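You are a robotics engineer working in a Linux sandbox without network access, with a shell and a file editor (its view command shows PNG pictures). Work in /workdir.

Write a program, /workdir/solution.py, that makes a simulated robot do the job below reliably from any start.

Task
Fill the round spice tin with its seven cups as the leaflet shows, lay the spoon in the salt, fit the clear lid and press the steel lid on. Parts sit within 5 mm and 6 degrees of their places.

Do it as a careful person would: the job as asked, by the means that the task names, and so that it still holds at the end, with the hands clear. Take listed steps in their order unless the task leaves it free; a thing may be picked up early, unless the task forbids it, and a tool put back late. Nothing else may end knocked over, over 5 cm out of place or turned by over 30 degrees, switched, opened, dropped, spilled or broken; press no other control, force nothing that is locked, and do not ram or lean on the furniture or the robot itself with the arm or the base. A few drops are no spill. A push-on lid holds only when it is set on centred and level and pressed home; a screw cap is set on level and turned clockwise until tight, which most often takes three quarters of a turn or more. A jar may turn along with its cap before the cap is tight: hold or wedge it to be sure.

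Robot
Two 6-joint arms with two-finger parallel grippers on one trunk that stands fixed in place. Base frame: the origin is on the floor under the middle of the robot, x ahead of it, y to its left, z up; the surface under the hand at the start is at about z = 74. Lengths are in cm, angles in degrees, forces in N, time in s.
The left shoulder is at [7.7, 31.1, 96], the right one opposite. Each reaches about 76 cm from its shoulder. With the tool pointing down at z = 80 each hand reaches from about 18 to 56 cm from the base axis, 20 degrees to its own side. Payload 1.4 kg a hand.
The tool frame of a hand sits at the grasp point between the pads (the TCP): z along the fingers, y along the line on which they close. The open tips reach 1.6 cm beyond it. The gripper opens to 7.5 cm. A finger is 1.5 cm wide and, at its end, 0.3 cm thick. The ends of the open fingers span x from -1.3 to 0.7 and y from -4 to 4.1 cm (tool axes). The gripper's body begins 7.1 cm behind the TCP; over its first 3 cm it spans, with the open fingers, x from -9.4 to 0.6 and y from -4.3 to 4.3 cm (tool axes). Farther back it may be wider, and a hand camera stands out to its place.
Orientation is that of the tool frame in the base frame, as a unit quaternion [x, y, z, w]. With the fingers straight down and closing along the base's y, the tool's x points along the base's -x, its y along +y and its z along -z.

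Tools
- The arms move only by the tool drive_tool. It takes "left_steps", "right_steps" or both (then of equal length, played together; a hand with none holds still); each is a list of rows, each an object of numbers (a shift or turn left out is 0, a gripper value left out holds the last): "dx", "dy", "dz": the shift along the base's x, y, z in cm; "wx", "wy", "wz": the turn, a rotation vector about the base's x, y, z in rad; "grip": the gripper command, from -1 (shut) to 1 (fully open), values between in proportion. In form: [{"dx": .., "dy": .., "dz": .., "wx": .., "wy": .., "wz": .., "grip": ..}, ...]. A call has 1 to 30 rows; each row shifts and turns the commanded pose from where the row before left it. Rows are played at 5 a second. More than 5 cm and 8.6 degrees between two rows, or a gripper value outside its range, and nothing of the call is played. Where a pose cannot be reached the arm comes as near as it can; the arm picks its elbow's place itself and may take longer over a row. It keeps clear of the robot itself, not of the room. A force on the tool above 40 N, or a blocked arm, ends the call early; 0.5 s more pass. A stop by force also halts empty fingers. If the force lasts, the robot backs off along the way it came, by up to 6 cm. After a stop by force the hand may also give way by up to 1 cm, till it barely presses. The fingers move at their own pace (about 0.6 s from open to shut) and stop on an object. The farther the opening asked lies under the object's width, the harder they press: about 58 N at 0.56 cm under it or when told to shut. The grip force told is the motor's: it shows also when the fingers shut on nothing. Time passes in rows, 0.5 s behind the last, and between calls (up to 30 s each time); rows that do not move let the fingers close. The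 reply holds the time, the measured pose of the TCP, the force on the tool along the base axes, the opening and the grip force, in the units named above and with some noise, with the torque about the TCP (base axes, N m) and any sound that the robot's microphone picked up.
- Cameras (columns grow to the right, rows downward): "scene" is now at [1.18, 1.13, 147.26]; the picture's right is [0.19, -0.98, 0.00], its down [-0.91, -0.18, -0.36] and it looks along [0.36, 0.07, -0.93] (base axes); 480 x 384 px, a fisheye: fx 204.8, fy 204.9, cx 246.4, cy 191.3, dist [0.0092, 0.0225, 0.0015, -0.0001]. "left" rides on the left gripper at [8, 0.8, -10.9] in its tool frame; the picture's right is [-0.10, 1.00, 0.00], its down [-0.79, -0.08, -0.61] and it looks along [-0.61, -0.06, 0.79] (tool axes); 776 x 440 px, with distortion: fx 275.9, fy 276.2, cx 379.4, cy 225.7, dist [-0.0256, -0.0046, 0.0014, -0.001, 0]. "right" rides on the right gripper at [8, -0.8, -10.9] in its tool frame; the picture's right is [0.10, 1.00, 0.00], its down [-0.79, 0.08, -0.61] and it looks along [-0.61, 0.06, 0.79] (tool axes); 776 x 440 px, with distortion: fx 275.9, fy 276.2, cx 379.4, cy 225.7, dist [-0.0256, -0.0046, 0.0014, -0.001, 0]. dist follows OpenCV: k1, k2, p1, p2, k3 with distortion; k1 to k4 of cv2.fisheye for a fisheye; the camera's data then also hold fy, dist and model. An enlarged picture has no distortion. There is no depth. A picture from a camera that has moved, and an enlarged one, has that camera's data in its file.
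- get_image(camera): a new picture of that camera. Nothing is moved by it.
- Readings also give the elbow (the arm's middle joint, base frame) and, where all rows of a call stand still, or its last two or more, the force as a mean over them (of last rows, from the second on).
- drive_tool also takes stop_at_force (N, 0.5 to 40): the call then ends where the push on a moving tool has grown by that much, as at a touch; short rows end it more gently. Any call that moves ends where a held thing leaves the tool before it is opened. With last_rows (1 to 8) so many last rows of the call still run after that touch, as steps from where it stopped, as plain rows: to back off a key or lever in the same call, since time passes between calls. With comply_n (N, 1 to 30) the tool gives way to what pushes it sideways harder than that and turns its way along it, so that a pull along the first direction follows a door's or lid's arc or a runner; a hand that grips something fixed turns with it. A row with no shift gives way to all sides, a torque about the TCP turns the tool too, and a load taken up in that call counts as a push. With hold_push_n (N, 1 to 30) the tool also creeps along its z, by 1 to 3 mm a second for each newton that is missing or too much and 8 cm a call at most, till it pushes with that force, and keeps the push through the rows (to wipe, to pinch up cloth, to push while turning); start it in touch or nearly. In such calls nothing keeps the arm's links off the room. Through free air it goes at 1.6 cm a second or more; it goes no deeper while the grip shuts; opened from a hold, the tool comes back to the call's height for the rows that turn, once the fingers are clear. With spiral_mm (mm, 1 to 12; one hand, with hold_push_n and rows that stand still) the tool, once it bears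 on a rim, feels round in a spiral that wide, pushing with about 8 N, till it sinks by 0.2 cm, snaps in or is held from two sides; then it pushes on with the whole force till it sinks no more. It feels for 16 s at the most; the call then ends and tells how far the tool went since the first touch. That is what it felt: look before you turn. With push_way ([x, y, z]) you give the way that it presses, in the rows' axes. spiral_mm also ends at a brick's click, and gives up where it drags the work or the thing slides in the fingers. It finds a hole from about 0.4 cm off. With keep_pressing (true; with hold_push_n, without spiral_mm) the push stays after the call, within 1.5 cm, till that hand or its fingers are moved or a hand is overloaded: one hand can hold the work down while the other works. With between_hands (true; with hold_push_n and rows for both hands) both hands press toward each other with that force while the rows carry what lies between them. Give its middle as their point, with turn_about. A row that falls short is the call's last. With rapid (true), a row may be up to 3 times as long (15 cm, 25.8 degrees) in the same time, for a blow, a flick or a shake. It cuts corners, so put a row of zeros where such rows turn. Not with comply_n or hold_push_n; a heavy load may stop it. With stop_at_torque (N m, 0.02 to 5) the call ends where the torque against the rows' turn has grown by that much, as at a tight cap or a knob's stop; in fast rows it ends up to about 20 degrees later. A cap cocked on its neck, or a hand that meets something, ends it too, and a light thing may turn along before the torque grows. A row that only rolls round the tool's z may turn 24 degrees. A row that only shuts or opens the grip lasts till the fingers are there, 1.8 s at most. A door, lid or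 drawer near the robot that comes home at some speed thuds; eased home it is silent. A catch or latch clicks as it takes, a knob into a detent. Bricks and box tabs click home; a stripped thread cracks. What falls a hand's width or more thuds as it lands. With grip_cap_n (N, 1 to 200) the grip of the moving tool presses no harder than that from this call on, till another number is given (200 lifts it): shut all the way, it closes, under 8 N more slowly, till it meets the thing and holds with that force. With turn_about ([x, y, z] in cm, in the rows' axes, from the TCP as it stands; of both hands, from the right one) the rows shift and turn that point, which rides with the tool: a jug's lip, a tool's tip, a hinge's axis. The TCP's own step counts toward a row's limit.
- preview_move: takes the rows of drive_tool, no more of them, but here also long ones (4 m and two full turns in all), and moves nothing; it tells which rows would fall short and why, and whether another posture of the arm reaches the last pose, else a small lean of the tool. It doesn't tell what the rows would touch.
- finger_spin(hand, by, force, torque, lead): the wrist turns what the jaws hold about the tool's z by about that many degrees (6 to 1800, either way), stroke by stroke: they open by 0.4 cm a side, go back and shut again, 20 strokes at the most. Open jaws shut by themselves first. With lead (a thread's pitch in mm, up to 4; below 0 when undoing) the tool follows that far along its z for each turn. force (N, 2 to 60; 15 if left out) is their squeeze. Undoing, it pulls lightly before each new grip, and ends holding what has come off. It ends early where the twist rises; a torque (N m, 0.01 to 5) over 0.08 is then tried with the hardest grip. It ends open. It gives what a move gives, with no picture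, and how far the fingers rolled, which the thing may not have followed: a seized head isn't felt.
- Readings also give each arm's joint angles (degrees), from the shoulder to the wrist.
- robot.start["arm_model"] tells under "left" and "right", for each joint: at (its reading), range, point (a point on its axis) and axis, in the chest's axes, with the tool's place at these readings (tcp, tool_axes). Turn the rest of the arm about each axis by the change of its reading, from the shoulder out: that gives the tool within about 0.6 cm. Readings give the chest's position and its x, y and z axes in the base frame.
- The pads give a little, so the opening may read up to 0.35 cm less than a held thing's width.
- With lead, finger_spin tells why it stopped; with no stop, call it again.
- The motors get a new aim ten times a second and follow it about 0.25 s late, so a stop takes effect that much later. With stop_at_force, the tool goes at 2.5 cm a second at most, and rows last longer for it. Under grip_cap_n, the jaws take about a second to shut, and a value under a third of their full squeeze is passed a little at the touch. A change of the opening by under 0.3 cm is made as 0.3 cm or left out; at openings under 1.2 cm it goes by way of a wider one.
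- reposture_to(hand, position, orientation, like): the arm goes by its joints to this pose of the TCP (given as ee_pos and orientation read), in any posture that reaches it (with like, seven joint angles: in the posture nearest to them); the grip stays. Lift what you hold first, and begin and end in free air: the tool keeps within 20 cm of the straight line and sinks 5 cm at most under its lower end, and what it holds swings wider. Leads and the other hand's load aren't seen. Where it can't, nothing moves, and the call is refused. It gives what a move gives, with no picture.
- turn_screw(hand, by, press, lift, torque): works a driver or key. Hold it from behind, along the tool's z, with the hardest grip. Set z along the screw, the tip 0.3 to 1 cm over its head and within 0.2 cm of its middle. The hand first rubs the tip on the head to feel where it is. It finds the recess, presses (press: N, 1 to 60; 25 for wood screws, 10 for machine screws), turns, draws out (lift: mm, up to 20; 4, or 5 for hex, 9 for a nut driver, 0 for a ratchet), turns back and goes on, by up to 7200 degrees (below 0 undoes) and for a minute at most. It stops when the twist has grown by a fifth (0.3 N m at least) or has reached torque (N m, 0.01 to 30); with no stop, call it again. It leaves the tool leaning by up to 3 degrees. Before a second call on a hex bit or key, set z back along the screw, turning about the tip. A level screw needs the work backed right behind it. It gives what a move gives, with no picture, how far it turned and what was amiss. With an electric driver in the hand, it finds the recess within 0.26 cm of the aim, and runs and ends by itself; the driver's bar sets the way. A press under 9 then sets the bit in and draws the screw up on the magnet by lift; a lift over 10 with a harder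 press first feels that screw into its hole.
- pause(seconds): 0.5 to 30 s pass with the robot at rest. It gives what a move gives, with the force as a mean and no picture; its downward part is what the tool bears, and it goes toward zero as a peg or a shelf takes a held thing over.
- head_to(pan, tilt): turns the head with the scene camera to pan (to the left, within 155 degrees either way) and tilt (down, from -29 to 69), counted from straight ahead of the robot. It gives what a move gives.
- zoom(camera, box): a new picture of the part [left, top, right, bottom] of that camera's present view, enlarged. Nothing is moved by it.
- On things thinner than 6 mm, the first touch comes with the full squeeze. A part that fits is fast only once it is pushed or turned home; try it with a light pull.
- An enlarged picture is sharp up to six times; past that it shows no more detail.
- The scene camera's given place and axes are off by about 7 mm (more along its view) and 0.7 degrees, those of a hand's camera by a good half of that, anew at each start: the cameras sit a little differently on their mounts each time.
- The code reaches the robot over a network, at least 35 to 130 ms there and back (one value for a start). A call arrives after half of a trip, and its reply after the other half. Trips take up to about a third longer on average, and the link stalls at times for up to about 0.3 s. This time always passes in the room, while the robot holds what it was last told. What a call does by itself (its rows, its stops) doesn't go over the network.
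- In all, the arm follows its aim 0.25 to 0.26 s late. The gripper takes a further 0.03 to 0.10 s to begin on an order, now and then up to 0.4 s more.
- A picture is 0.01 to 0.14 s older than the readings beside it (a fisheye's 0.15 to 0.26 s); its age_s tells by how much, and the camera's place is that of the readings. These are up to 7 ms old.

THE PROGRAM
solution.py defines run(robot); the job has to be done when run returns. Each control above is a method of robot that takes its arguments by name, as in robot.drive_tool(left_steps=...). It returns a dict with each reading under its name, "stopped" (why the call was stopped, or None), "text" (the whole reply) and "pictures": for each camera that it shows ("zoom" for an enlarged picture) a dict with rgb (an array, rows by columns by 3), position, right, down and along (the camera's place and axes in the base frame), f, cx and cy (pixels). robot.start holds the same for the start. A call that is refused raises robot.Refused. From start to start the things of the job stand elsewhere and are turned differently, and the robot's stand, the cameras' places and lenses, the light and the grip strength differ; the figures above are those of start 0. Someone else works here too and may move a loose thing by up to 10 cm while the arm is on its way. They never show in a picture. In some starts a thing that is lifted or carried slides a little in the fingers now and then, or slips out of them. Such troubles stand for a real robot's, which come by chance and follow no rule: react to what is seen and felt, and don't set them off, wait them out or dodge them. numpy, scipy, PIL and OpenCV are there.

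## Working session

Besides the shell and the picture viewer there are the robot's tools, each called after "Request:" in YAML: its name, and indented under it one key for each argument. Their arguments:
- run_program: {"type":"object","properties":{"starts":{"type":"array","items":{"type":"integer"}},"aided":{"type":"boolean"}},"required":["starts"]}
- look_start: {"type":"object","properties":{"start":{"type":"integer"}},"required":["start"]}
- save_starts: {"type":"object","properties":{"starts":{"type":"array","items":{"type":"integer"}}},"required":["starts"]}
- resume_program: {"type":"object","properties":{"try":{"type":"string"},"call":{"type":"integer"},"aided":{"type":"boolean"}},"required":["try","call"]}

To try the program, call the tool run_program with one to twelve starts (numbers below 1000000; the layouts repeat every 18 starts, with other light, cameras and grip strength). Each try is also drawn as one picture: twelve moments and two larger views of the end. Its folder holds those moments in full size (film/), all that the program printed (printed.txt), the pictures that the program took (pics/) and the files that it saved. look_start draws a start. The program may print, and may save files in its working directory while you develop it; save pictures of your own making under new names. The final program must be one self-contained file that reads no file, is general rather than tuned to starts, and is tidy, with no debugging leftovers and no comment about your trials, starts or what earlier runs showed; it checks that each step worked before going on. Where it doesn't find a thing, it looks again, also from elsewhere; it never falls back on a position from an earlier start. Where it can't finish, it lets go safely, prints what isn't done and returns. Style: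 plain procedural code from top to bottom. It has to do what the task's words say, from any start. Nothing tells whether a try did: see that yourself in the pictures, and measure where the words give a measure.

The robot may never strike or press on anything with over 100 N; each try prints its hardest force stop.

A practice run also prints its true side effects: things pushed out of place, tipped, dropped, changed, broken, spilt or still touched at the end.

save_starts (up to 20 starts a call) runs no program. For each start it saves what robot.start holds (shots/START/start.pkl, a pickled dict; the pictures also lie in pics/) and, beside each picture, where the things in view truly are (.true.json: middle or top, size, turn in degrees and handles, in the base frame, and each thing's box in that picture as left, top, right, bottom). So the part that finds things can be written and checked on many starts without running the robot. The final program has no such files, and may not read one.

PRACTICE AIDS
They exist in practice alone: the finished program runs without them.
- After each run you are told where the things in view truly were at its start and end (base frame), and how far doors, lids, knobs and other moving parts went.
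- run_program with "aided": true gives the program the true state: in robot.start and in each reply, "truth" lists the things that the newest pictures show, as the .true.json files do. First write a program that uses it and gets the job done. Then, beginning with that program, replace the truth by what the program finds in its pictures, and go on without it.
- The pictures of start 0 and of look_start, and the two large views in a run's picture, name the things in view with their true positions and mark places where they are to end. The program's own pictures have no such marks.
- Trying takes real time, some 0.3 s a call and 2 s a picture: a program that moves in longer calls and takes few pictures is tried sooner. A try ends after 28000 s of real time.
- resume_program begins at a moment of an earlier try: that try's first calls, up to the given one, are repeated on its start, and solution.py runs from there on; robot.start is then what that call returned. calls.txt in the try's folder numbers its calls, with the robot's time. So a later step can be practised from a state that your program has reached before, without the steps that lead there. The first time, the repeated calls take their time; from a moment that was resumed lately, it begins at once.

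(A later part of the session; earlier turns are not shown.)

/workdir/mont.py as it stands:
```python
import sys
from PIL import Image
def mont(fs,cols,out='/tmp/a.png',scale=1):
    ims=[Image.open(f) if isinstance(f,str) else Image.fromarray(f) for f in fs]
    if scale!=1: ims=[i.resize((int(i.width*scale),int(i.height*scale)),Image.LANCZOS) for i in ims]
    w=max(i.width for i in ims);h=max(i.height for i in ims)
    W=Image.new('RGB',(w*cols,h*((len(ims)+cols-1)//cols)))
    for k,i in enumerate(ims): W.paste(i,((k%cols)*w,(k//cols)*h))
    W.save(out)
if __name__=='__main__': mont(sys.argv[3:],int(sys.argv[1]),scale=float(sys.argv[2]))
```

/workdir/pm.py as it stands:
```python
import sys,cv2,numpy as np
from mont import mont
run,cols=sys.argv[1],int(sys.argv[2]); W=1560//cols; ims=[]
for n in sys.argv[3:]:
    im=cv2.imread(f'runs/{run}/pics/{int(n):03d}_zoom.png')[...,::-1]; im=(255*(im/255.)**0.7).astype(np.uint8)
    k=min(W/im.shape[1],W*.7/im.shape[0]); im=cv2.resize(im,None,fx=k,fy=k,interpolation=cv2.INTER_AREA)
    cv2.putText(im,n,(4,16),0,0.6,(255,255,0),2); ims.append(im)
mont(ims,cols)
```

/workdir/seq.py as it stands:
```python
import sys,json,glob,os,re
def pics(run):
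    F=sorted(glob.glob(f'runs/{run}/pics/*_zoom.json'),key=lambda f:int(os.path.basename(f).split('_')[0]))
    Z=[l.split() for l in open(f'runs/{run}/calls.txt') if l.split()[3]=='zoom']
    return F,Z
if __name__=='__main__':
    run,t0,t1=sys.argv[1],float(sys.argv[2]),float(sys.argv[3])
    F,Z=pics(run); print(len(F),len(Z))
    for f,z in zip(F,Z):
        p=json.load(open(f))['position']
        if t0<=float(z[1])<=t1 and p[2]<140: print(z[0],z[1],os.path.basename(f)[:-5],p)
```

```bash
cd /workdir && python3 pm.py 051_start90042 3 722 723 730 736 740 742 756 757 784; grep -vE "creep| go |standing|reach" runs/052_start90042/log.txt | awk '/study/{f=1} /==== clear/{f=0} f' | sed -E 's/ +/ /g' | cut -c1-150 | head -40
```

```text
 870.4 v137 study right 0.00 30.00
 895.7 v138 fix [-0.63 0.37 -0.02] [0. 0. 0.] cover 0.82
 895.7 v138 spoon [44.08 -7.06 74.64] yaw -1.77 pitch/roll [-4.87 54.16]
 895.7 v138 ==== little spice spoon right pitch -30 yaw 90 w 4.4 [0.3 1.15 1.1 ] room 0.00 [42.95 -7.39 75. ] -2 -> [ 37.15 -23.68 74.9 ] 175 STOP
 915.5 v139 fix [ 0.07 0.16 -0.25] [-2.63 0.9 -1.49] cover 0.95
 918.0 v139 gap 6.20 6.22 0.10 [0.0, -0.2, -0.2]
 921.6 v140 fix [-0.1 -0.18 0.12] [0.15 0.92 0.7 ] cover 0.87
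 921.6 v140 stage 3.50 0.34 est [42.91 -7.73 78.45]
 925.1 v141 fix [ 0.11 -0.31 0.02] [0.59 0.63 0.36] cover 0.88
 925.1 v141 stage 1.60 0.28 est [43.03 -7.65 76.6 ]
 927.4 v142 fix [-0.11 0.17 -0.06] [0.68 0.56 0.72] cover 0.91
 927.4 v142 stage 1.60 0.11 est [42.84 -7.35 76.54]
 931.4 v142 FELT -0.25 [ 0.21 -1.05 1. ] [-2.3, -1.0, 3.7]
 941.4 v142 gap 0 4.37 13.00 [2.0, 0.3, 1.6]
 948.1 v143 held [ 0.02 0.06 -0.21] [-1.66 -0.75 -0. ] cover 0.70 4.37
 960.8 v143 ground [0.16 0.26 0.22] time: 960.8|left_ee_pos: [13.78, 50.71, 97.72]|left_orientation: [-0.577, 0.817, 0.003, 0.002]|left_ft_force: [-0.
 963.0 v143 gap 6.00 5.96 0.10 [0.9, -0.7, -1.1]
 982.7 v143 gap 7.50 7.47 0.10 [0.7, -1.0, 0.3]
 982.7 v144 cups [0.1 0.13 0.1 0.07 0.08 0.07 0.15] [4 5 1 2 0 3 6] [0.65 0.74 0.95 0.99 1. 0.99 0.69] [-0.02 0.04 -0. ]
 982.7 v144 flat? 0.32 [-0.6 0.25 -0.03] -108.16
 982.7 v144 in salt? 0.5066862 [-2.01 -2.84 1.7 ] 8.76 25.07
 982.7 v144 SURVEY [ 51.92 -23.62 80.8 ] 0.93 sal [0.03 0.13] 0.57 fen [-0.02 0.07] 0.93 chi [ 0.12 -0.1 ] 0.95 tur [-0. -0.11] 0.92 cum [-0.11 -0.02]
 982.7 v144 study right -180.00 30.00
1004.8 v145 fix [ 0.1 0.11 -0.12] [0. 0. 0.] cover 0.85
1004.8 v145 spoon [ 35.88 -23.47 74.4 ] yaw 175.74 pitch/roll [0. 0.]
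1004.8 v145 ==== little spice spoon right pitch -5 yaw -180 w 0.8 [-2.19 0. 0.91] room 0.46 [ 37.02 -23.56 74.85] 176 -> [ 51.96 -22.34 77.35] -90 TIN
1010.3 v146 fix [ 0.19 -0.02 -0.04] [ 0.62 -0.92 -0.62] cover 0.88
1015.0 v146 gap 2.60 2.55 0.00 [-2.0, 0.3, -0.1]
1018.6 v147 fix [-0.02 0. 0.13] [-0.28 0.13 0.29] cover 0.87
1018.6 v147 stage 3.50 0.07 est [ 36.95 -23.58 78.39]
1021.1 v148 fix [ 0. 0.03 -0.01] [-0.1 -0.07 0.07] cover 0.84
1021.1 v148 stage 1.60 0.10 est [ 36.94 -23.54 76.34]
1025.2 v148 FELT 1.06 [-0.57 -0.02 1. ] [-2.3, 0.2, 4.2]
1036.1 v148 gap 0 0.00 5.10 [0.3, -0.6, -0.4]
1038.0 v148 gap 2.60 2.59 0.00 [0.2, -0.3, 0.0]
1056.6 v148 gap 7.50 7.51 0.10 [0.4, 0.4, -1.2]
1056.6 v149 cups [0.07 0.14 0.07 0.05 0.08 0.09 0.15] [3 5 1 2 0 4 6] [0.64 0.75 0.95 0.98 1. 0.98 0.7 ] [-0.02 0.05 -0.01]
1056.6 v149 flat? 0.34 [-0.65 0.25 -0.03] -108.16
1056.6 v149 in salt? 0.4931908 [-1.74 -2.86 1.68] 10.28 26.97
1056.6 v149 SURVEY [ 51.95 -23.61 80.8 ] 0.92 sal [0.03 0.12] 0.59 fen [-0.04 0.07] 0.93 chi [ 0.09 -0.1 ] 0.96 tur [-0.02 -0.11] 0.91 cum [-0.12 -0.0
```

View /tmp/a.png

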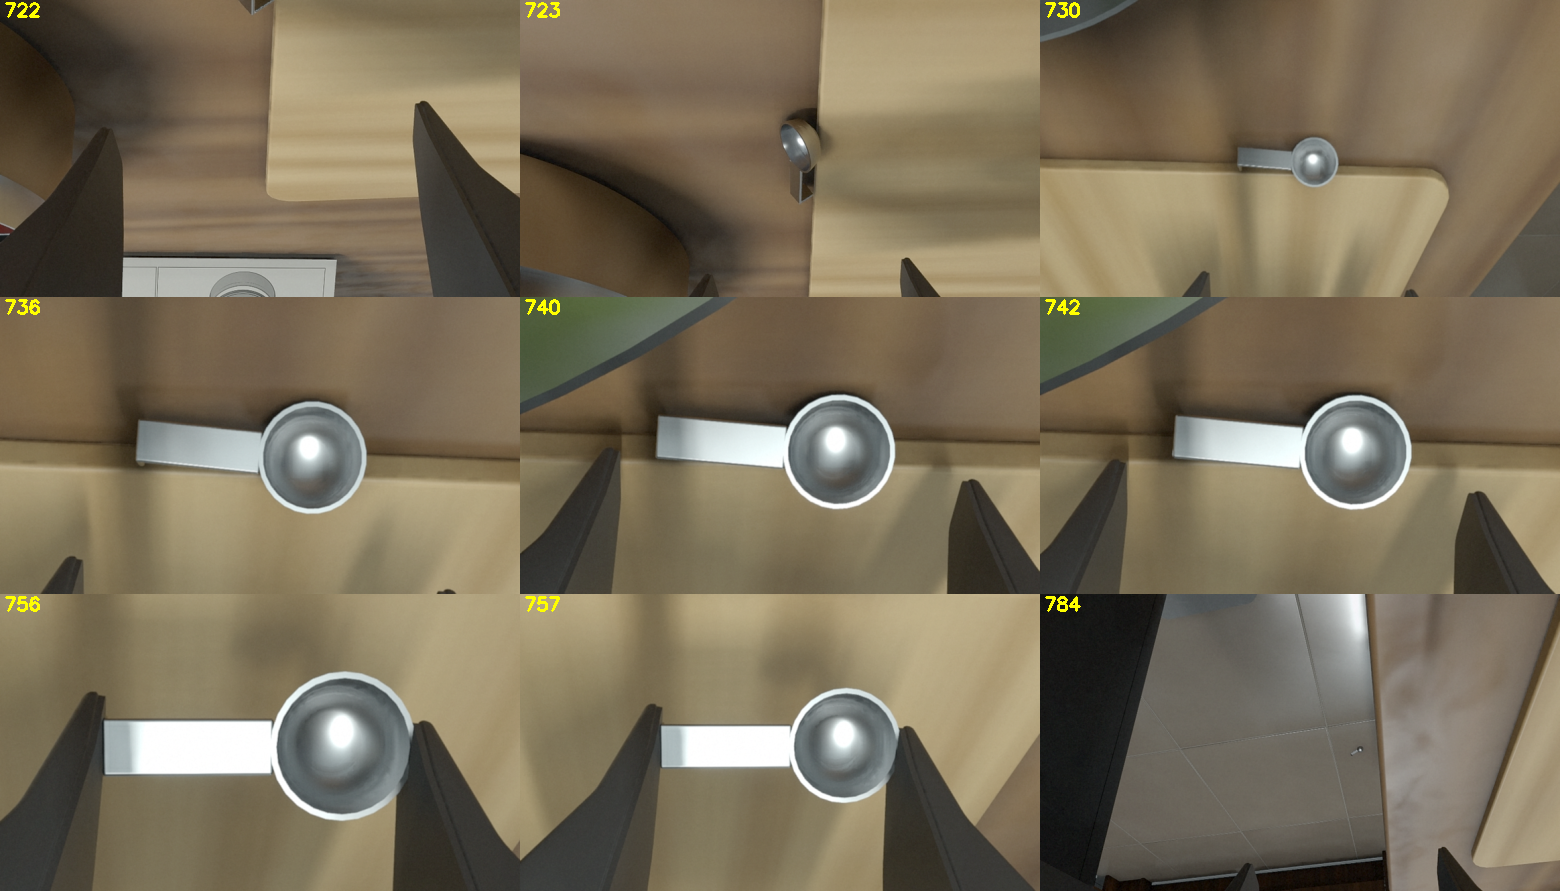

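```bash
cd /workdir && cat > probe.py <<'E'
import numpy as np
from scipy.spatial.transform import Rotation as R
def run(robot):
    s=robot.start
    print(s["text"][:900])
    if "right_orientation" in s: print(R.from_quat(s["right_orientation"]).as_matrix().T.round(2).tolist())
    for c in ("scene","right"):
        r = robot.get_image(camera=c)
        for t in r.get("truth", []):
            if t["name"] in ("little spice spoon",): print(c,{k:t[k] for k in t if k in("name","centre","size","yaw","tilt")})
E
cp probe.py solution.py
```

```text
(no output)
```

Request:
resume_program:
  try: "051_start90042"
  call: 710
  aided: true

```text
start 90042: the program ran to its end; ended at 971 s after 2 calls; force stops 0; side effects: spice spoon is still touched; picture: runs/053_start90042/film.png
truly, at the start (base frame, cm): round spice tin middle [51.7, -24.2, 77.4], turned -88.0 degrees; salt cup middle [50.0, -2.5, 76.8], turned -90.0 degrees; turmeric cup middle [41.0, 6.5, 76.8], turned -90.0 degrees; chilli cup middle [68.3, 16.8, 76.0], turned -66.0 degrees; fennel cup middle [59.0, -2.5, 76.8], turned -90.0 degrees; mustard cup middle [58.5, 4.7, 76.8], turned -100.0 degrees; coriander cup middle [51.9, 12.9, 76.8], turned -103.0 degrees; cumin cup middle [68.9, 7.4, 76.0], turned 161.0 degrees; little spice spoon middle [44.4, -8.1, 74.7], turned -1.0 degrees; clear inner lid middle [50.5, -69.1, 75.5], turned 147.0 degrees; spice tin lid middle [56.0, -46.8, 76.1], turned 178.0 degrees; square beech board middle [50.0, 6.5, 74.4], turned -90.0 degrees; grey drying mat middle [52.6, -58.9, 74.2], turned -94.0 degrees
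truly, at the end (base frame, cm): round spice tin middle [51.7, -24.2, 77.4], turned -88.0 degrees; salt cup middle [51.7, -24.3, 76.3], turned -110.0 degrees; turmeric cup middle [57.5, -24.3, 76.3], turned -151.0 degrees; chilli cup middle [54.7, -19.3, 76.3], turned -51.0 degrees; fennel cup middle [48.9, -19.4, 76.3], turned -26.0 degrees; mustard cup middle [46.0, -24.2, 76.3], turned -146.0 degrees; coriander cup middle [48.8, -29.1, 76.3], turned -142.0 degrees; cumin cup middle [54.5, -29.3, 76.3], turned 20.0 degrees; little spice spoon middle [36.0, -24.2, 78.9], turned -173.0 degrees; spice tin lid middle [56.0, -46.8, 76.1], turned 178.0 degrees; square beech board middle [50.0, 6.5, 74.4], turned -90.0 degrees; grey drying mat middle [52.6, -58.9, 74.2], turned -94.0 degrees
time: 970.4
left_ee_pos: [13.91, 50.8, 96.9]
left_orientation: [-0.573, 0.82, 0.003, 0.003]
left_ft_force: [0.7, 0.8, -0.8]
left_mean force: [0.35, 0.44, 0.13]
left_torque: [-0.01, -0.01, 0.01]
left_finger_gap: 7.36
left_gripper_force: 0.0
left_joint angles: [-69.3, -1.5, 0.0, 108.5, 72.5, 90.0, 0.6]
left_elbow: [6.49, 31.21, 122.4]
right_ee_pos: [36.19, -25.29, 79.7]
right_orientation: [0.685, 0.551, 0.169, -0.446]
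right_ft_force: [-0.1, 0.5, 5.9]
right_mean force: [-0.54, -0.34, 6.47]
right_torque: [-0.7, -0.1, 0.05]
right_finger_gap: 4.37
right_gripper_force: 13.6
right_joint angles: [-18.7, 56.4, 0.0, 98.2, 68.0, 47.9, 66.5]
right_elbow: [28.72, -37.7, 110.6]
right joints allow a turn about the tool's z of: [50.0, -190.0]
chest position: [-0.0, 0.02, 96.0]
chest axes: [[1.0, 0.0, 0.0001], [0.0, 1.0, -0.0001], [-0.0001, 0.0001, 1.0]]
head pan, tilt: [-3.0, 55.9]
[[0.34, 0.6, 0.72], [0.91, 0.0, -0.42], [-0.26, 0.8, -0.55]]
scene {'name': 'little spice spoon', 'centre': [36.0, -24.2, 78.9], 'size': [4.4, 2.1, 0.9], 'yaw': -173.0, 'tilt': 37}
right {'name': 'little spice spoon', 'centre': [36.0, -24.2, 78.9], 'size': [4.4, 2.1, 0.9], 'yaw': -173.0, 'tilt': 37}
```

```bash
cd /workdir && python3 seq.py 051_start90052 560 2000 | awk '{printf "%s@%s %s %s%s%s | ", $1,$2,$3,$4,$5,$6}' | sed 's/_zoom//g'; echo; awk '$2>=620 && $4!="zoom" {printf "%s@%s:%s ", $1,$2,substr($4,1,1)}' runs/051_start90052/calls.txt; ls runs/051_start90052/pics | sort -n | tail -64 | grep png | tr '\n' ' '; ls runs/051_start90052/film
```

```text
248@248   | 484@564.4 527 [33.81,46.68,89.95] | 485@564.6 528 [33.81,46.68,89.95] | 503@586.1 547 [33.65,45.22,95.03] | 509@592.6 553 [33.87,46.77,90.22] | 510@592.8 554 [33.87,46.77,90.22] | 528@616.2 573 [32.15,44.69,92.58] | 535@624.0 580 [32.13,45.85,87.42] | 536@624.2 581 [32.13,45.85,87.42] | 553@647.0 599 [30.18,43.77,88.97] | 565@664.2 611 [31.95,44.61,92.53] | 572@671.8 618 [32.13,45.74,87.62] | 573@672.1 619 [32.13,45.74,87.62] | 590@695.4 637 [30.22,43.91,88.88] | 602@713.5 649 [30.0,43.74,85.8] | 614@728.6 662 [32.27,44.97,97.14] | 
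531@620.3:d 532@621.5:d 533@622.7:d 534@623.9:d 537@625.4:d 538@626.4:d 539@627.4:d 540@628.8:d 541@630.0:d 542@634.4:d 543@636.0:d 552@646.9:d 554@651.6:d 555@653.2:d 564@664.1:d 566@665.9:d 567@666.9:d 568@668.1:d 569@669.3:d 570@670.5:d 571@671.7:d 574@673.3:d 575@674.3:d 576@675.3:d 577@676.5:d 578@677.7:d 579@682.1:d 580@683.7:d 589@695.2:d 591@700.0:d 592@701.6:d 601@713.4:d 603@718.1:d 604@719.7:d 613@728.5:d 615@733.2:d 616@734.8:d 631_zoom.png 632_zoom.png 633_zoom.png 634_zoom.png 635_zoom.png 637_zoom.png 640_zoom.png 641_zoom.png 642_zoom.png 643_zoom.png 644_zoom.png 645_zoom.png 646_zoom.png 647_zoom.png 649_zoom.png 653_zoom.png 654_zoom.png 655_zoom.png 656_zoom.png 657_zoom.png 658_zoom.png 659_zoom.png 660_zoom.png 662_zoom.png 665_zoom.png 666_zoom.png 667_zoom.png 668_zoom.png 669_zoom.png 670_zoom.png 671_zoom.png 672_zoom.png 00_0s.png
01_37s.png
02_74s.png
03_96s.png
04_126s.png
05_180s.png
06_230s.png
07_317s.png
08_392s.png
09_491s.png
10_682s.png
11_736s.png
```

```bash
cd /workdir && python3 seq.py 051_start90052 470 565 | awk '{printf "%s@%s %s %s%s%s | ", $1,$2,$3,$4,$5,$6}' | sed 's/_zoom//g'; echo; python3 pm.py 051_start90052 4 527 547 553 554 573 580 581 599 611 637 649 662;  grep -vE "creep| go |standing|reach" runs/052_start90052/log.txt | awk '/==== mustard/{f=1} /study/{f=0} f' | sed -E 's/ +/ /g' | cut -c1-150 | head -20
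```

```text
248@248   | 407@471.1 447 [48.31,2.54,92.03] | 408@471.4 448 [48.31,2.54,92.03] | 411@474.2 451 [48.41,2.37,89.26] | 412@474.5 452 [48.41,2.37,89.26] | 416@478.2 456 [48.51,2.3,86.02] | 419@480.6 459 [48.49,2.35,86.19] | 424@484.9 464 [48.34,2.25,84.41] | 444@514.6 485 [42.25,42.14,96.12] | 450@521.3 492 [41.91,43.25,91.77] | 453@523.7 495 [41.59,43.16,89.87] | 463@536.1 505 [41.73,43.2,92.92] | 477@556.6 520 [33.38,45.44,95.31] | 484@564.4 527 [33.81,46.68,89.95] | 485@564.6 528 [33.81,46.68,89.95] | 
 523.6 v109 ==== mustard cup left pitch 10 yaw 0 w 5.4 [-0.41 0. 0.71] room 0.20 [52.47 41.42 78.4 ] 15 -> [37.55 -3. 78.6 ] 0 TIN
 532.2 v110 fix [ 0.21 -0.75 0.2 ] [ 1.2 0.43 -0.08] cover 1.00
 534.1 v110 gap 7.50 7.50 0.10 [-1.3, 0.0, -0.2]
 538.7 v111 fix [ 0.13 0.06 -0.04] [-0.23 0.09 -0.02] cover 1.00
 538.7 v111 stage 3.50 0.16 est [52.52 41.42 81.53]
 541.2 v112 fix [ 0.06 -0.04 0.04] [ 0.14 -0.08 0.02] cover 1.00
 541.2 v112 stage 1.60 0.09 est [52.38 41.41 79.94]
 553.2 v112 gap 0 5.17 16.00 [1.9, 1.3, 0.0]
 559.9 v113 held [ 0.25 -0. 0.4 ] [-0.05 0.43 0. ] cover 1.00 5.17
 565.7 v114 fix [-0.12 0.27 -0.1 ] [1.95 0.31 0.06] cover 0.72
 565.7 v115 held [ 0.04 -0. 0.27] [0. 0.33 0. ] cover 0.97 5.16
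 565.7 v115 room now 0.25 short 0.45 0.00
 568.7 v116 fix [ 0.02 0.12 -0.02] [ 0.09 -0.19 -0.09] cover 0.60
 568.7 v117 held [ 0.01 0. -0.01] [-0.08 0.16 0. ] cover 0.87 5.16
 568.7 v117 stage 7.40 0.34 est [37.5 -2.66 85.71]
 571.2 v118 fix [-0.01 -0.03 0.03] [ 0.04 -0.04 0.11] cover 0.62
 571.2 v119 held [-0. -0. 0.01] [ 0.02 -0.01 0. ] cover 0.84 5.16
 571.2 v119 stage 7.40 0.03 est [37.55 -2.98 85.76]
 574.1 v120 fix [ 0.05 0.1 -0.02] [-0.02 0.03 0.01] cover 0.60
 574.1 v121 held [-0. 0. 0.] [-0.03 -0.05 -0. ] cover 0.88 5.16
```

View /tmp/a.png

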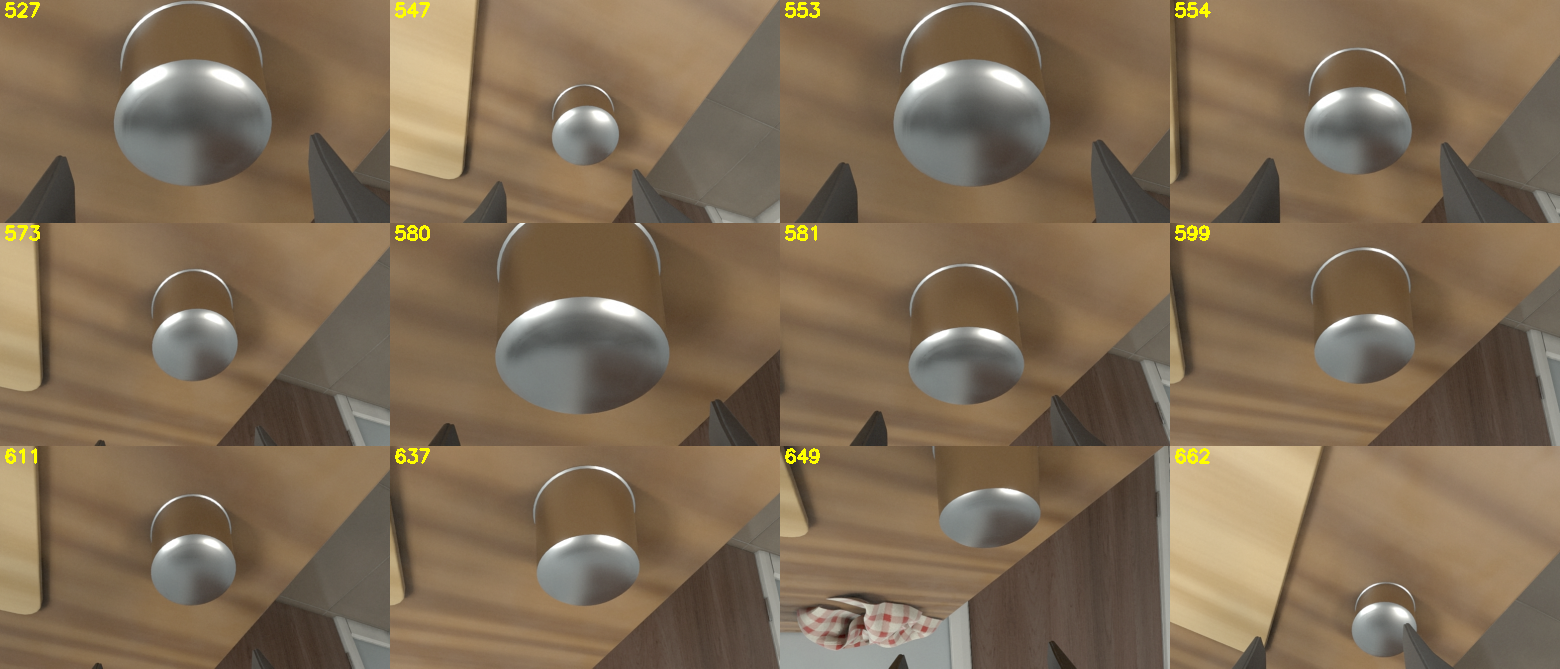

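```bash
cd /workdir && python3 pm.py 051_start90052 3 492 495 505; cat > t60.py <<'E'
import glob,re,numpy as np,collections
vec=lambda s:np.array(re.search(r'\[(.*?)\]',s).group(1).split(),float)
n=0;starts=0
for f in sorted(glob.glob('runs/0[2345]*_start*/log.txt')):
    if int(f[5:8])<25 or int(f[5:8]) in (31,36,40,45,50): continue
    starts+=1
    L=[re.sub(' +',' ',l.strip()) for l in open(f)]
    idx=[i for i,l in enumerate(L) if '====' in l]+[len(L)]; out=[]
    for a,b in zip(idx,idx[1:]):
        seg=L[a:b]; g=[k for k,l in enumerate(seg) if 'gap 0 ' in l]
        if not g: continue
        n+=1; t0=float(seg[g[0]].split()[0]); name=L[a].split('====')[1].split()[0][:4]
        ev=[]
        for l in seg[g[0]:]:
            t=float(l.split()[0])-t0
            if ' held [' in l and ' cup ' in L[a] and np.linalg.norm(vec(l))>(0.3 if t<9 else 0.15): ev.append('slide%.2f@%.0f'%(np.linalg.norm(vec(l)),t))
            if 'left the tool' in l: ev.append('OUT@%.1f(r%s)'%(t,re.search(r'row (\d+)',l).group(1)))
        if ev: out.append(name+':'+','.join(ev))
    if out: print(f[5:-8].replace('_start','/'),*out)
print(starts,n)
E
python3 t60.py | cut -c1-220
```

```text
Traceback (most recent call last):
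  File "/workdir/t60.py", line 15, in <module>
    t=float(l.split()[0])-t0
      ~~~~~^^^^^^^^^^^^^^
ValueError: could not convert string to float: 'stopped'
```

View /tmp/a.png

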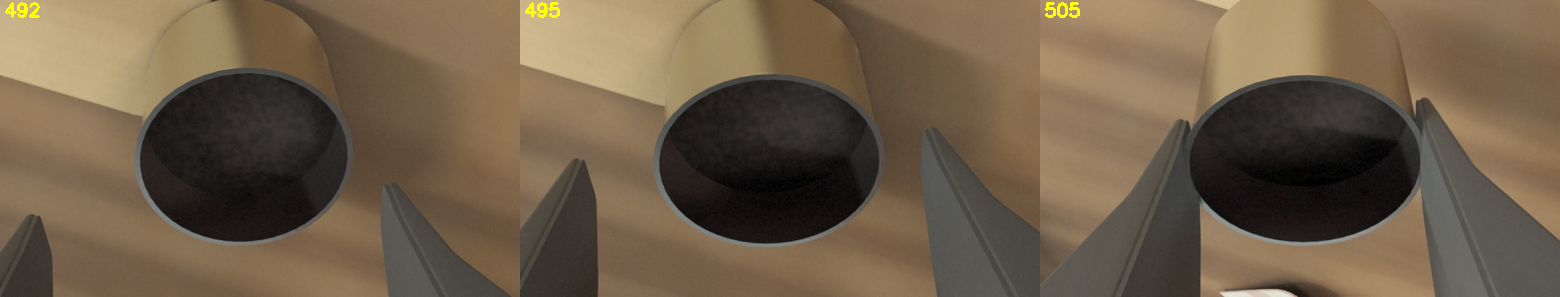

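```bash
cd /workdir && sed -i "s/for l in open(f)\]/for l in open(f) if re.match(r' *\\\\d+\\\\.\\\\d v',l)]/" t60.py && python3 t60.py | cut -c1-220
```

```text
025/27 turm:slide0.31@6 must:OUT@9.3(r6)
025/28 salt:slide0.41@6
025/29 salt:slide0.23@10 salt:slide0.33@9,slide0.46@13,slide0.74@17,slide0.69@20,slide0.20@23,slide0.53@25 salt:slide0.30@9 salt:slide0.71@9,slide0.64@15,slide0.97@19,slide0.37@24 fenn:OUT@5.6(r3) fenn:slide0.15@9
025/37 salt:slide0.34@6 fenn:slide0.42@8 cumi:slide0.33@7 must:slide0.67@11,slide0.24@14 must:slide0.49@10 must:slide0.41@11
025/38 fenn:slide0.41@7 fenn:OUT@8.4(r4) cumi:slide0.29@18
025/40 salt:slide0.47@8,slide0.33@14,slide0.38@19,slide0.30@24 fenn:slide0.20@11 cumi:slide0.19@9
025/41 fenn:slide0.34@7 fenn:slide0.22@9,slide0.36@11 fenn:slide0.75@9,slide0.78@12 cori:OUT@9.0(r3)
028/42 salt:slide0.32@6 chil:slide0.35@6 cumi:slide0.55@6,slide1.47@6 cori:slide0.42@6
028/46 cori:slide0.37@7
028/48 litt:OUT@0.9(r2) litt:OUT@54.4(r2)
029/47 fenn:slide0.36@7
029/60 cumi:OUT@12.4(r20) cumi:slide0.36@6 cori:slide0.40@6 must:OUT@6.4(r3) must:slide0.42@14
029/64 cori:slide0.36@7
029/66 chil:slide0.43@7 litt:OUT@12.5(r21)
030/55 chil:slide0.33@7
030/57 cumi:OUT@10.1(r4) spic:OUT@3.7(r2)
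030/59 chil:slide0.49@6 turm:slide0.52@7
030/61 salt:slide0.39@7 fenn:slide0.98@7 cori:slide0.40@6
030/63 salt:slide0.31@6 cori:slide0.35@6
030/67 fenn:slide0.40@6 turm:slide0.32@6
030/78 cumi:slide0.37@6,slide0.45@6 cori:slide0.32@6
034/72 salt:slide0.45@7 turm:slide0.43@6
034/76 salt:slide0.37@8,slide0.17@13 fenn:slide0.37@7 chil:OUT@10.3(r8)
034/80 salt:slide0.19@10 chil:slide0.31@7 chil:slide0.36@7 cori:OUT@14.7(r28)
034/82 turm:slide0.62@13 cori:OUT@5.7(r3) must:slide0.29@12,slide0.24@19
034/83 fenn:slide0.36@6 chil:slide0.40@25
034/84 chil:slide0.33@6 turm:slide0.32@6
034/86 cumi:slide0.38@7
034/87 fenn:slide0.30@7 cumi:slide0.37@8
034/88 fenn:slide0.30@6 must:slide0.31@6
034/89 salt:OUT@4.7(r3) turm:slide0.40@6
038/1170 fenn:slide0.31@11 chil:slide0.38@7 turm:slide0.21@11 cori:slide0.16@15
038/90003 fenn:slide0.34@6
038/90012 chil:slide0.47@7
038/90013 salt:slide0.34@9 fenn:slide0.40@7 chil:slide0.59@7 must:slide0.42@9
038/90014 salt:slide0.30@7 turm:slide0.39@7 spic:OUT@9.0(r4)
038/90015 chil:slide0.43@7
038/90017 salt:slide0.37@7 turm:slide0.52@6 cumi:OUT@7.4(r3) cori:OUT@3.3(r2)
046/90031 fenn:slide0.40@7
046/90032 chil:slide0.40@6 turm:slide0.51@7 cori:slide0.94@6
046/90033 fenn:slide0.37@10
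046/90035 chil:slide0.33@7 turm:slide0.47@7
046/90038 must:slide0.36@7
046/90039 fenn:OUT@10.4(r4) fenn:slide0.51@7
046/90040 salt:slide0.41@8,slide0.58@8,slide0.18@14
046/90041 chil:slide1.16@6
047/90023 chil:slide0.72@7 cumi:slide0.34@7 spic:OUT@6.3(r3)
047/90037 turm:slide0.50@7 must:slide0.46@9
047/90043 salt:slide0.54@7 chil:slide0.94@7 cori:slide0.52@10
047/90049 chil:slide0.32@7 chil:slide0.41@6
047/90055 fenn:OUT@10.2(r4) chil:slide0.81@7 chil:slide0.38@9,slide0.26@14 must:OUT@8.7(r3) must:slide0.38@8
047/90059 cumi:slide0.31@7
052/90042 fenn:slide0.37@6 chil:slide0.40@6 cumi:slide0.68@6,slide0.73@6 cori:slide0.44@7
052/90052 fenn:slide0.34@7 cumi:slide0.39@6 must:slide0.47@7,slide0.27@12
66 889
```

```bash
cd /workdir; ls; wc -l src/*; cat src/70_spoon.py
```

```text
build.py
data.py
ed.py
f1.py
lg.sh
lib.py
lib0.py
log.txt
mont.py
old
oldlib.py
pics
pm.py
probe.py
runs
seq.py
shots
show.py
solution.py
src
start0
sv.sh
t1.py
t10.py
t11.py
t12.py
t13.py
t14.py
t15.py
t16.py
t17.py
t18.py
t19.py
t2.py
t20.py
t21.py
t22.py
t23.py
t24.py
t25.py
t3.py
t30.py
t31.py
t32.py
t33.py
t34.py
t35.py
t36.py
t37.py
t38.py
t39.py
t4.py
t40.py
t41.py
t42.py
t43.py
t44.py
t45.py
t46.py
t47.py
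t48.py
t49.py
t5.py
t50.py
t51.py
t52.py
t53.py
t54.py
t55.py
t56.py
t57.py
t58.py
t59.py
t6.py
t60.py
t7.py
t8.py
t9.py
tab.py
vis.py
x1.py
x10.py
x11.py
x12.py
x2.py
x3.py
x4.py
x5.py
x6.py
x7.py
x8.py
x9.py
   35 src/05_dbg.txt
  179 src/10_base.py
  197 src/20_vision.py
   87 src/22_things.py
  153 src/24_motion.py
  241 src/25_survey.py
  120 src/30_hand.py
  131 src/40_plan.py
  199 src/50_handle.py
   95 src/60_cups.py
  145 src/70_spoon.py
  128 src/80_lids.py
   55 src/90_run.py
 1765 total


# ---------------------------------------------------------------- the spoon

SPOON_MIDDLE = np.array([(HANDLE_END - BOWL_R) / 2, 0, 0])
# With the bowl behind the fingers a picture can't tell the spoon's distance, so its depth in them is kept.
BOWL_HIDDEN = {"slides": np.array([0.6, 0.15, 0.04, 0, 7, 0])}
SPOON_HOLDS = [new_hold("spoon", hand, 2 * HANDLE_HALF, pitch, np.array([0, 0, END_Z - depth]), yaw,
                        np.array([2.2, 0, 0]), odd=(0.5 - depth) * 1.2 + yaw / 2000) | sight
               for hand in HANDS for yaw, sight in ((0, {}), (180, BOWL_HIDDEN))
               for pitch in range(-10, 50, 5) for depth in (0.5, 0.3)]
END_HOLDS = [new_hold("spoon", hand, BOWL_R + HANDLE_END, pitch, np.array([x, 0, END_Z - 0.5]), yaw, SPOON_MIDDLE)
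             for hand in HANDS for yaw in (-90, 90) for pitch in range(-30, 50, 5) for x in (-0.1, 0.3)]
BOWL_HOLDS = [new_hold("spoon", hand, 2 * BOWL_R, pitch, np.array([0, 0, END_Z - 0.6]), yaw, odd=0.35)
              for hand in HANDS for yaw in (-150, -30, 0, 30, 150, 180) for pitch in range(-40, 50, 10)]


def spoon_place(w):
    """The station where the spoon lies in the middle of the salt."""
    place = w["cups"]["salt"]["centre"] - SALT_DEPTH * UP + SPOON_H * UP - spin(SPOON_BEARING) @ SPOON_MIDDLE
    return dict(new_station(place, spin(SPOON_BEARING), 0.7), place=place)


def come_to_rest(w, spoon):
    """The spoon, slid along the head camera's line of sight to where it rests on the table or the board.
    Away from the board's edge it lies flat."""
    eye, on_board = w["lens"]["scene"]["position"] - w["head_error"], beyond_board(w, outline_of(spoon)[:, 0]) < 0
    if tilt_of(spoon) < 16 and on_board.all() == on_board.any():
        spoon = dict(spoon, rot=spin(bearing(spoon["rot"][:, 0])))
    for z in np.arange(TABLE_Z, TABLE_Z + 4, 0.05):
        centre = eye + (spoon["centre"] - eye) * (z - eye[2]) / (spoon["centre"][2] - eye[2])
        points = outline_of(dict(spoon, centre=centre))[:, 0]
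        if (points[:, 2] > TABLE_Z + BOARD_H * (beyond_board(w, points) < -0.3) - 0.1).all():
            break
    return dict(spoon, centre=centre)


def spoon_viewpoints(w, spoon):
    """Up to four (arm, position, turn) from which a hand's camera sees the spoon, each from another side.
    Those that look along the handle come first."""
    looks, offs = [hold for hold in SPOON_HOLDS[::2] if 14 < angle(hold["rot"][2], -UP) < 41], np.arange(-80, 81, 20)
    station = new_station(spoon["centre"] + 5.5 * UP, [spin(bearing(spoon["rot"][:, 0]) + off) for off in offs], 6)
    rooms, chosen = rate(w, looks, station)["rooms"], []
    scores = np.minimum(rooms, 0.3) - np.abs(offs) / 150 - [[abs(look["rot"][0, 2] + 0.5) / 2] for look in looks]
    for k, j in zip(*np.unravel_index(np.argsort(-scores, axis=None), scores.shape)):
        pos, rot = tool_pose(looks[k], station["centre"], station["turns"][j])
        if rooms[k, j] > 0 and all(angle(rot[:, 1], other[:, 1]) > 35 for _, _, other in chosen):
            chosen.append((w[looks[k]["hand"]], pos, rot))
    return chosen[:4]


def study_spoon(w, spoon):
    """The spoon with its tilt, which only a hand's camera can tell; None if that doesn't find it."""
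    yaw = bearing(spoon["rot"][:, 0])
    for arm, pos, rot in spoon_viewpoints(w, spoon):
        dbg("study", arm["hand"], wrap(yaw_of(rot) - yaw), angle(rot[:, 2], -UP))  #DBG
        park(w, w[arm["other"]])
        if not travel(w, arm, pos, rot):
            return None
        if len(arm["fingers"]) < 4:
            sight_fingers(w, arm)
        view = hand_view(w, arm, around(spoon, (3, 3, 2, 0, 0, 0)))
        bowls = [bowl for bowl in grey_patches(view, spoon["centre"], 8) if apart(bowl, spoon["centre"]) < 4]
        seen = fit_spoon(view, bowls[:2], (yaw - 12, yaw + 12), 1.8)
        if seen:
            spoon = come_to_rest(w, dict(seen, centre=spoon["centre"]))
            correct(arm, dict(seen, rot=spoon["rot"]), spoon)
            dbg("spoon", spoon["centre"] + spoon["rot"] @ (SPOON_MIDDLE - 0.45 * UP), "yaw", bearing(spoon["rot"][:, 0]), "pitch/roll", np.degrees(np.arcsin(spoon["rot"][2, :2])))  #DBG
            return spoon
    w["in vain"].append(spoon["centre"])
    return None


def move_spoon(w):
    """Take the spoon to the salt, or first lay it where another grip can take it there."""
    spoon, w["spoon"] = w["spoon"], None
    inside = in_tin(w, spoon["centre"])
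    spoon = spoon if inside else study_spoon(w, spoon)
    if not spoon:
        return
    stops = free_stops(w, HANDLE_END, SPOON_H, 1.6)
    start = dict(new_station(spoon["centre"], spoon["rot"], 0.9 if inside else 1.8), by_touch=not inside)
    awkward = bool(w["failed"]) or tilt_of(spoon) > 20 or rate(w, SPOON_HOLDS, start)["room"].max() < 0.15
    move = plan_move(w, SPOON_HOLDS + (END_HOLDS + BOWL_HOLDS) * int(awkward), start, spoon_place(w), stops)
    show_move(w, "little spice spoon", move)  #DBG
    if take(w, move, spoon, 15):
        deliver(w, move, stops, set_in_tin, ((4.8, 0.15), (2.4, 0.1)), -0.35 * heading(SPOON_BEARING))
    else:
        let_go(w, w[move["hold"]["hand"]], start)


def spoon_in_cup(plan, cup):
    """The spoon that best fits a cup's picture, lying in it or caught on the rim by either end.
    It must have room there, and its flat handle must show evenly bright, which a shadow doesn't."""
    flat, spoons = cup["centre"] + (SPOON_H - SALT_DEPTH) * UP, []
    handle = np.array([[[x, y, 0] for x in np.linspace(1.3, 3.1, 10) for y in (-0.2, 0, 0.2)]])
    for pitch, lift, out in ((0, 0, 0), (-0.5, 0.2, 0.5), (0.45, 1.5, -0.9)):
        for yaw in range(0, 360, 30):
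            bowl, rot = flat + lift * UP - (SPOON_MIDDLE[0] - out) * heading(yaw), spin(yaw) @ turn([0, pitch, 0])
            spoon = fit_thing(plan, new_thing("spoon", bowl, rot), (0.6, 0.7, 0.1, 5, 6, 18))
            x, y, z = (outline_of(spoon)[:, 0] - cup["centre"]).T
            uneven = sample(plan["tones"], project(plan, spoon["centre"] + handle @ spoon["rot"].T))[..., 0].std()
            if (np.hypot(x, y)[z < -0.5] < CUP_R - CUP_WALL).all():
                spoons.append(dict(spoon, cover=spoon["cover"] - uneven - abs(pitch) / 15))
    return max(spoons, default=None, key=lambda spoon: spoon["cover"])


def find_spoon_again(w, plan):
    """Find the spoon at its place; else in the salt cup or outside the tin, whichever shows more clearly."""
    if not find_cups(w, plan):
        return False
    place, salt = spoon_place(w), w["cups"]["salt"]
    w["spoon"] = fit_thing(plan, new_thing("spoon", place["place"], place["turns"][0]), (0.6, 0.6, 0.1, 0, 0, 14))
    dbg("flat?", w["spoon"]["cover"], w["spoon"]["centre"] - place["place"], bearing(w["spoon"]["rot"][:, 0]))  #DBG
    if w["spoon"]["cover"] < 0.6 or not lies_right(w["spoon"], salt):
        inside = spoon_in_cup(plan, salt)
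        dbg("in salt?", *([inside["cover"], inside["centre"] - place["place"], bearing(inside["rot"][:, 0]), tilt_of(inside)] if inside else []))  #DBG
        outside = w["spoon"]["cover"] - 0.15 * misses(w, w["spoon"]) if find_spoon(w, plan) else 0
        if inside and inside["cover"] > max(outside - 0.1, 0.52):
            w["spoon"] = inside
    return bool(w["spoon"])


def lies_right(spoon, under):
    """Whether the spoon lies level, turned as the leaflet shows, and centred on the thing under it."""
    middle = spoon["centre"] + spoon["rot"] @ SPOON_MIDDLE
    return (apart(middle, under["centre"]) < 0.4 and tilt_of(spoon) < 12
            and abs(wrap(bearing(spoon["rot"][:, 0]) - SPOON_BEARING)) < 5)


def lay_spoon(w):
    """Lay the spoon in the salt, looking after each move, and slide back any cup that this has pushed."""
    for moves_left in range(10, -1, -1):
        if not survey(w, find_spoon_again):
            break
        astray = first_astray(w)
        if not astray and lies_right(w["spoon"], w["tin"]):
            return True
        if not moves_left:
            break
        if astray and lies_right(w["spoon"], w["cups"]["salt"]):
            slide_cup(w, astray)
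        else:
            move_spoon(w)
    return False
```

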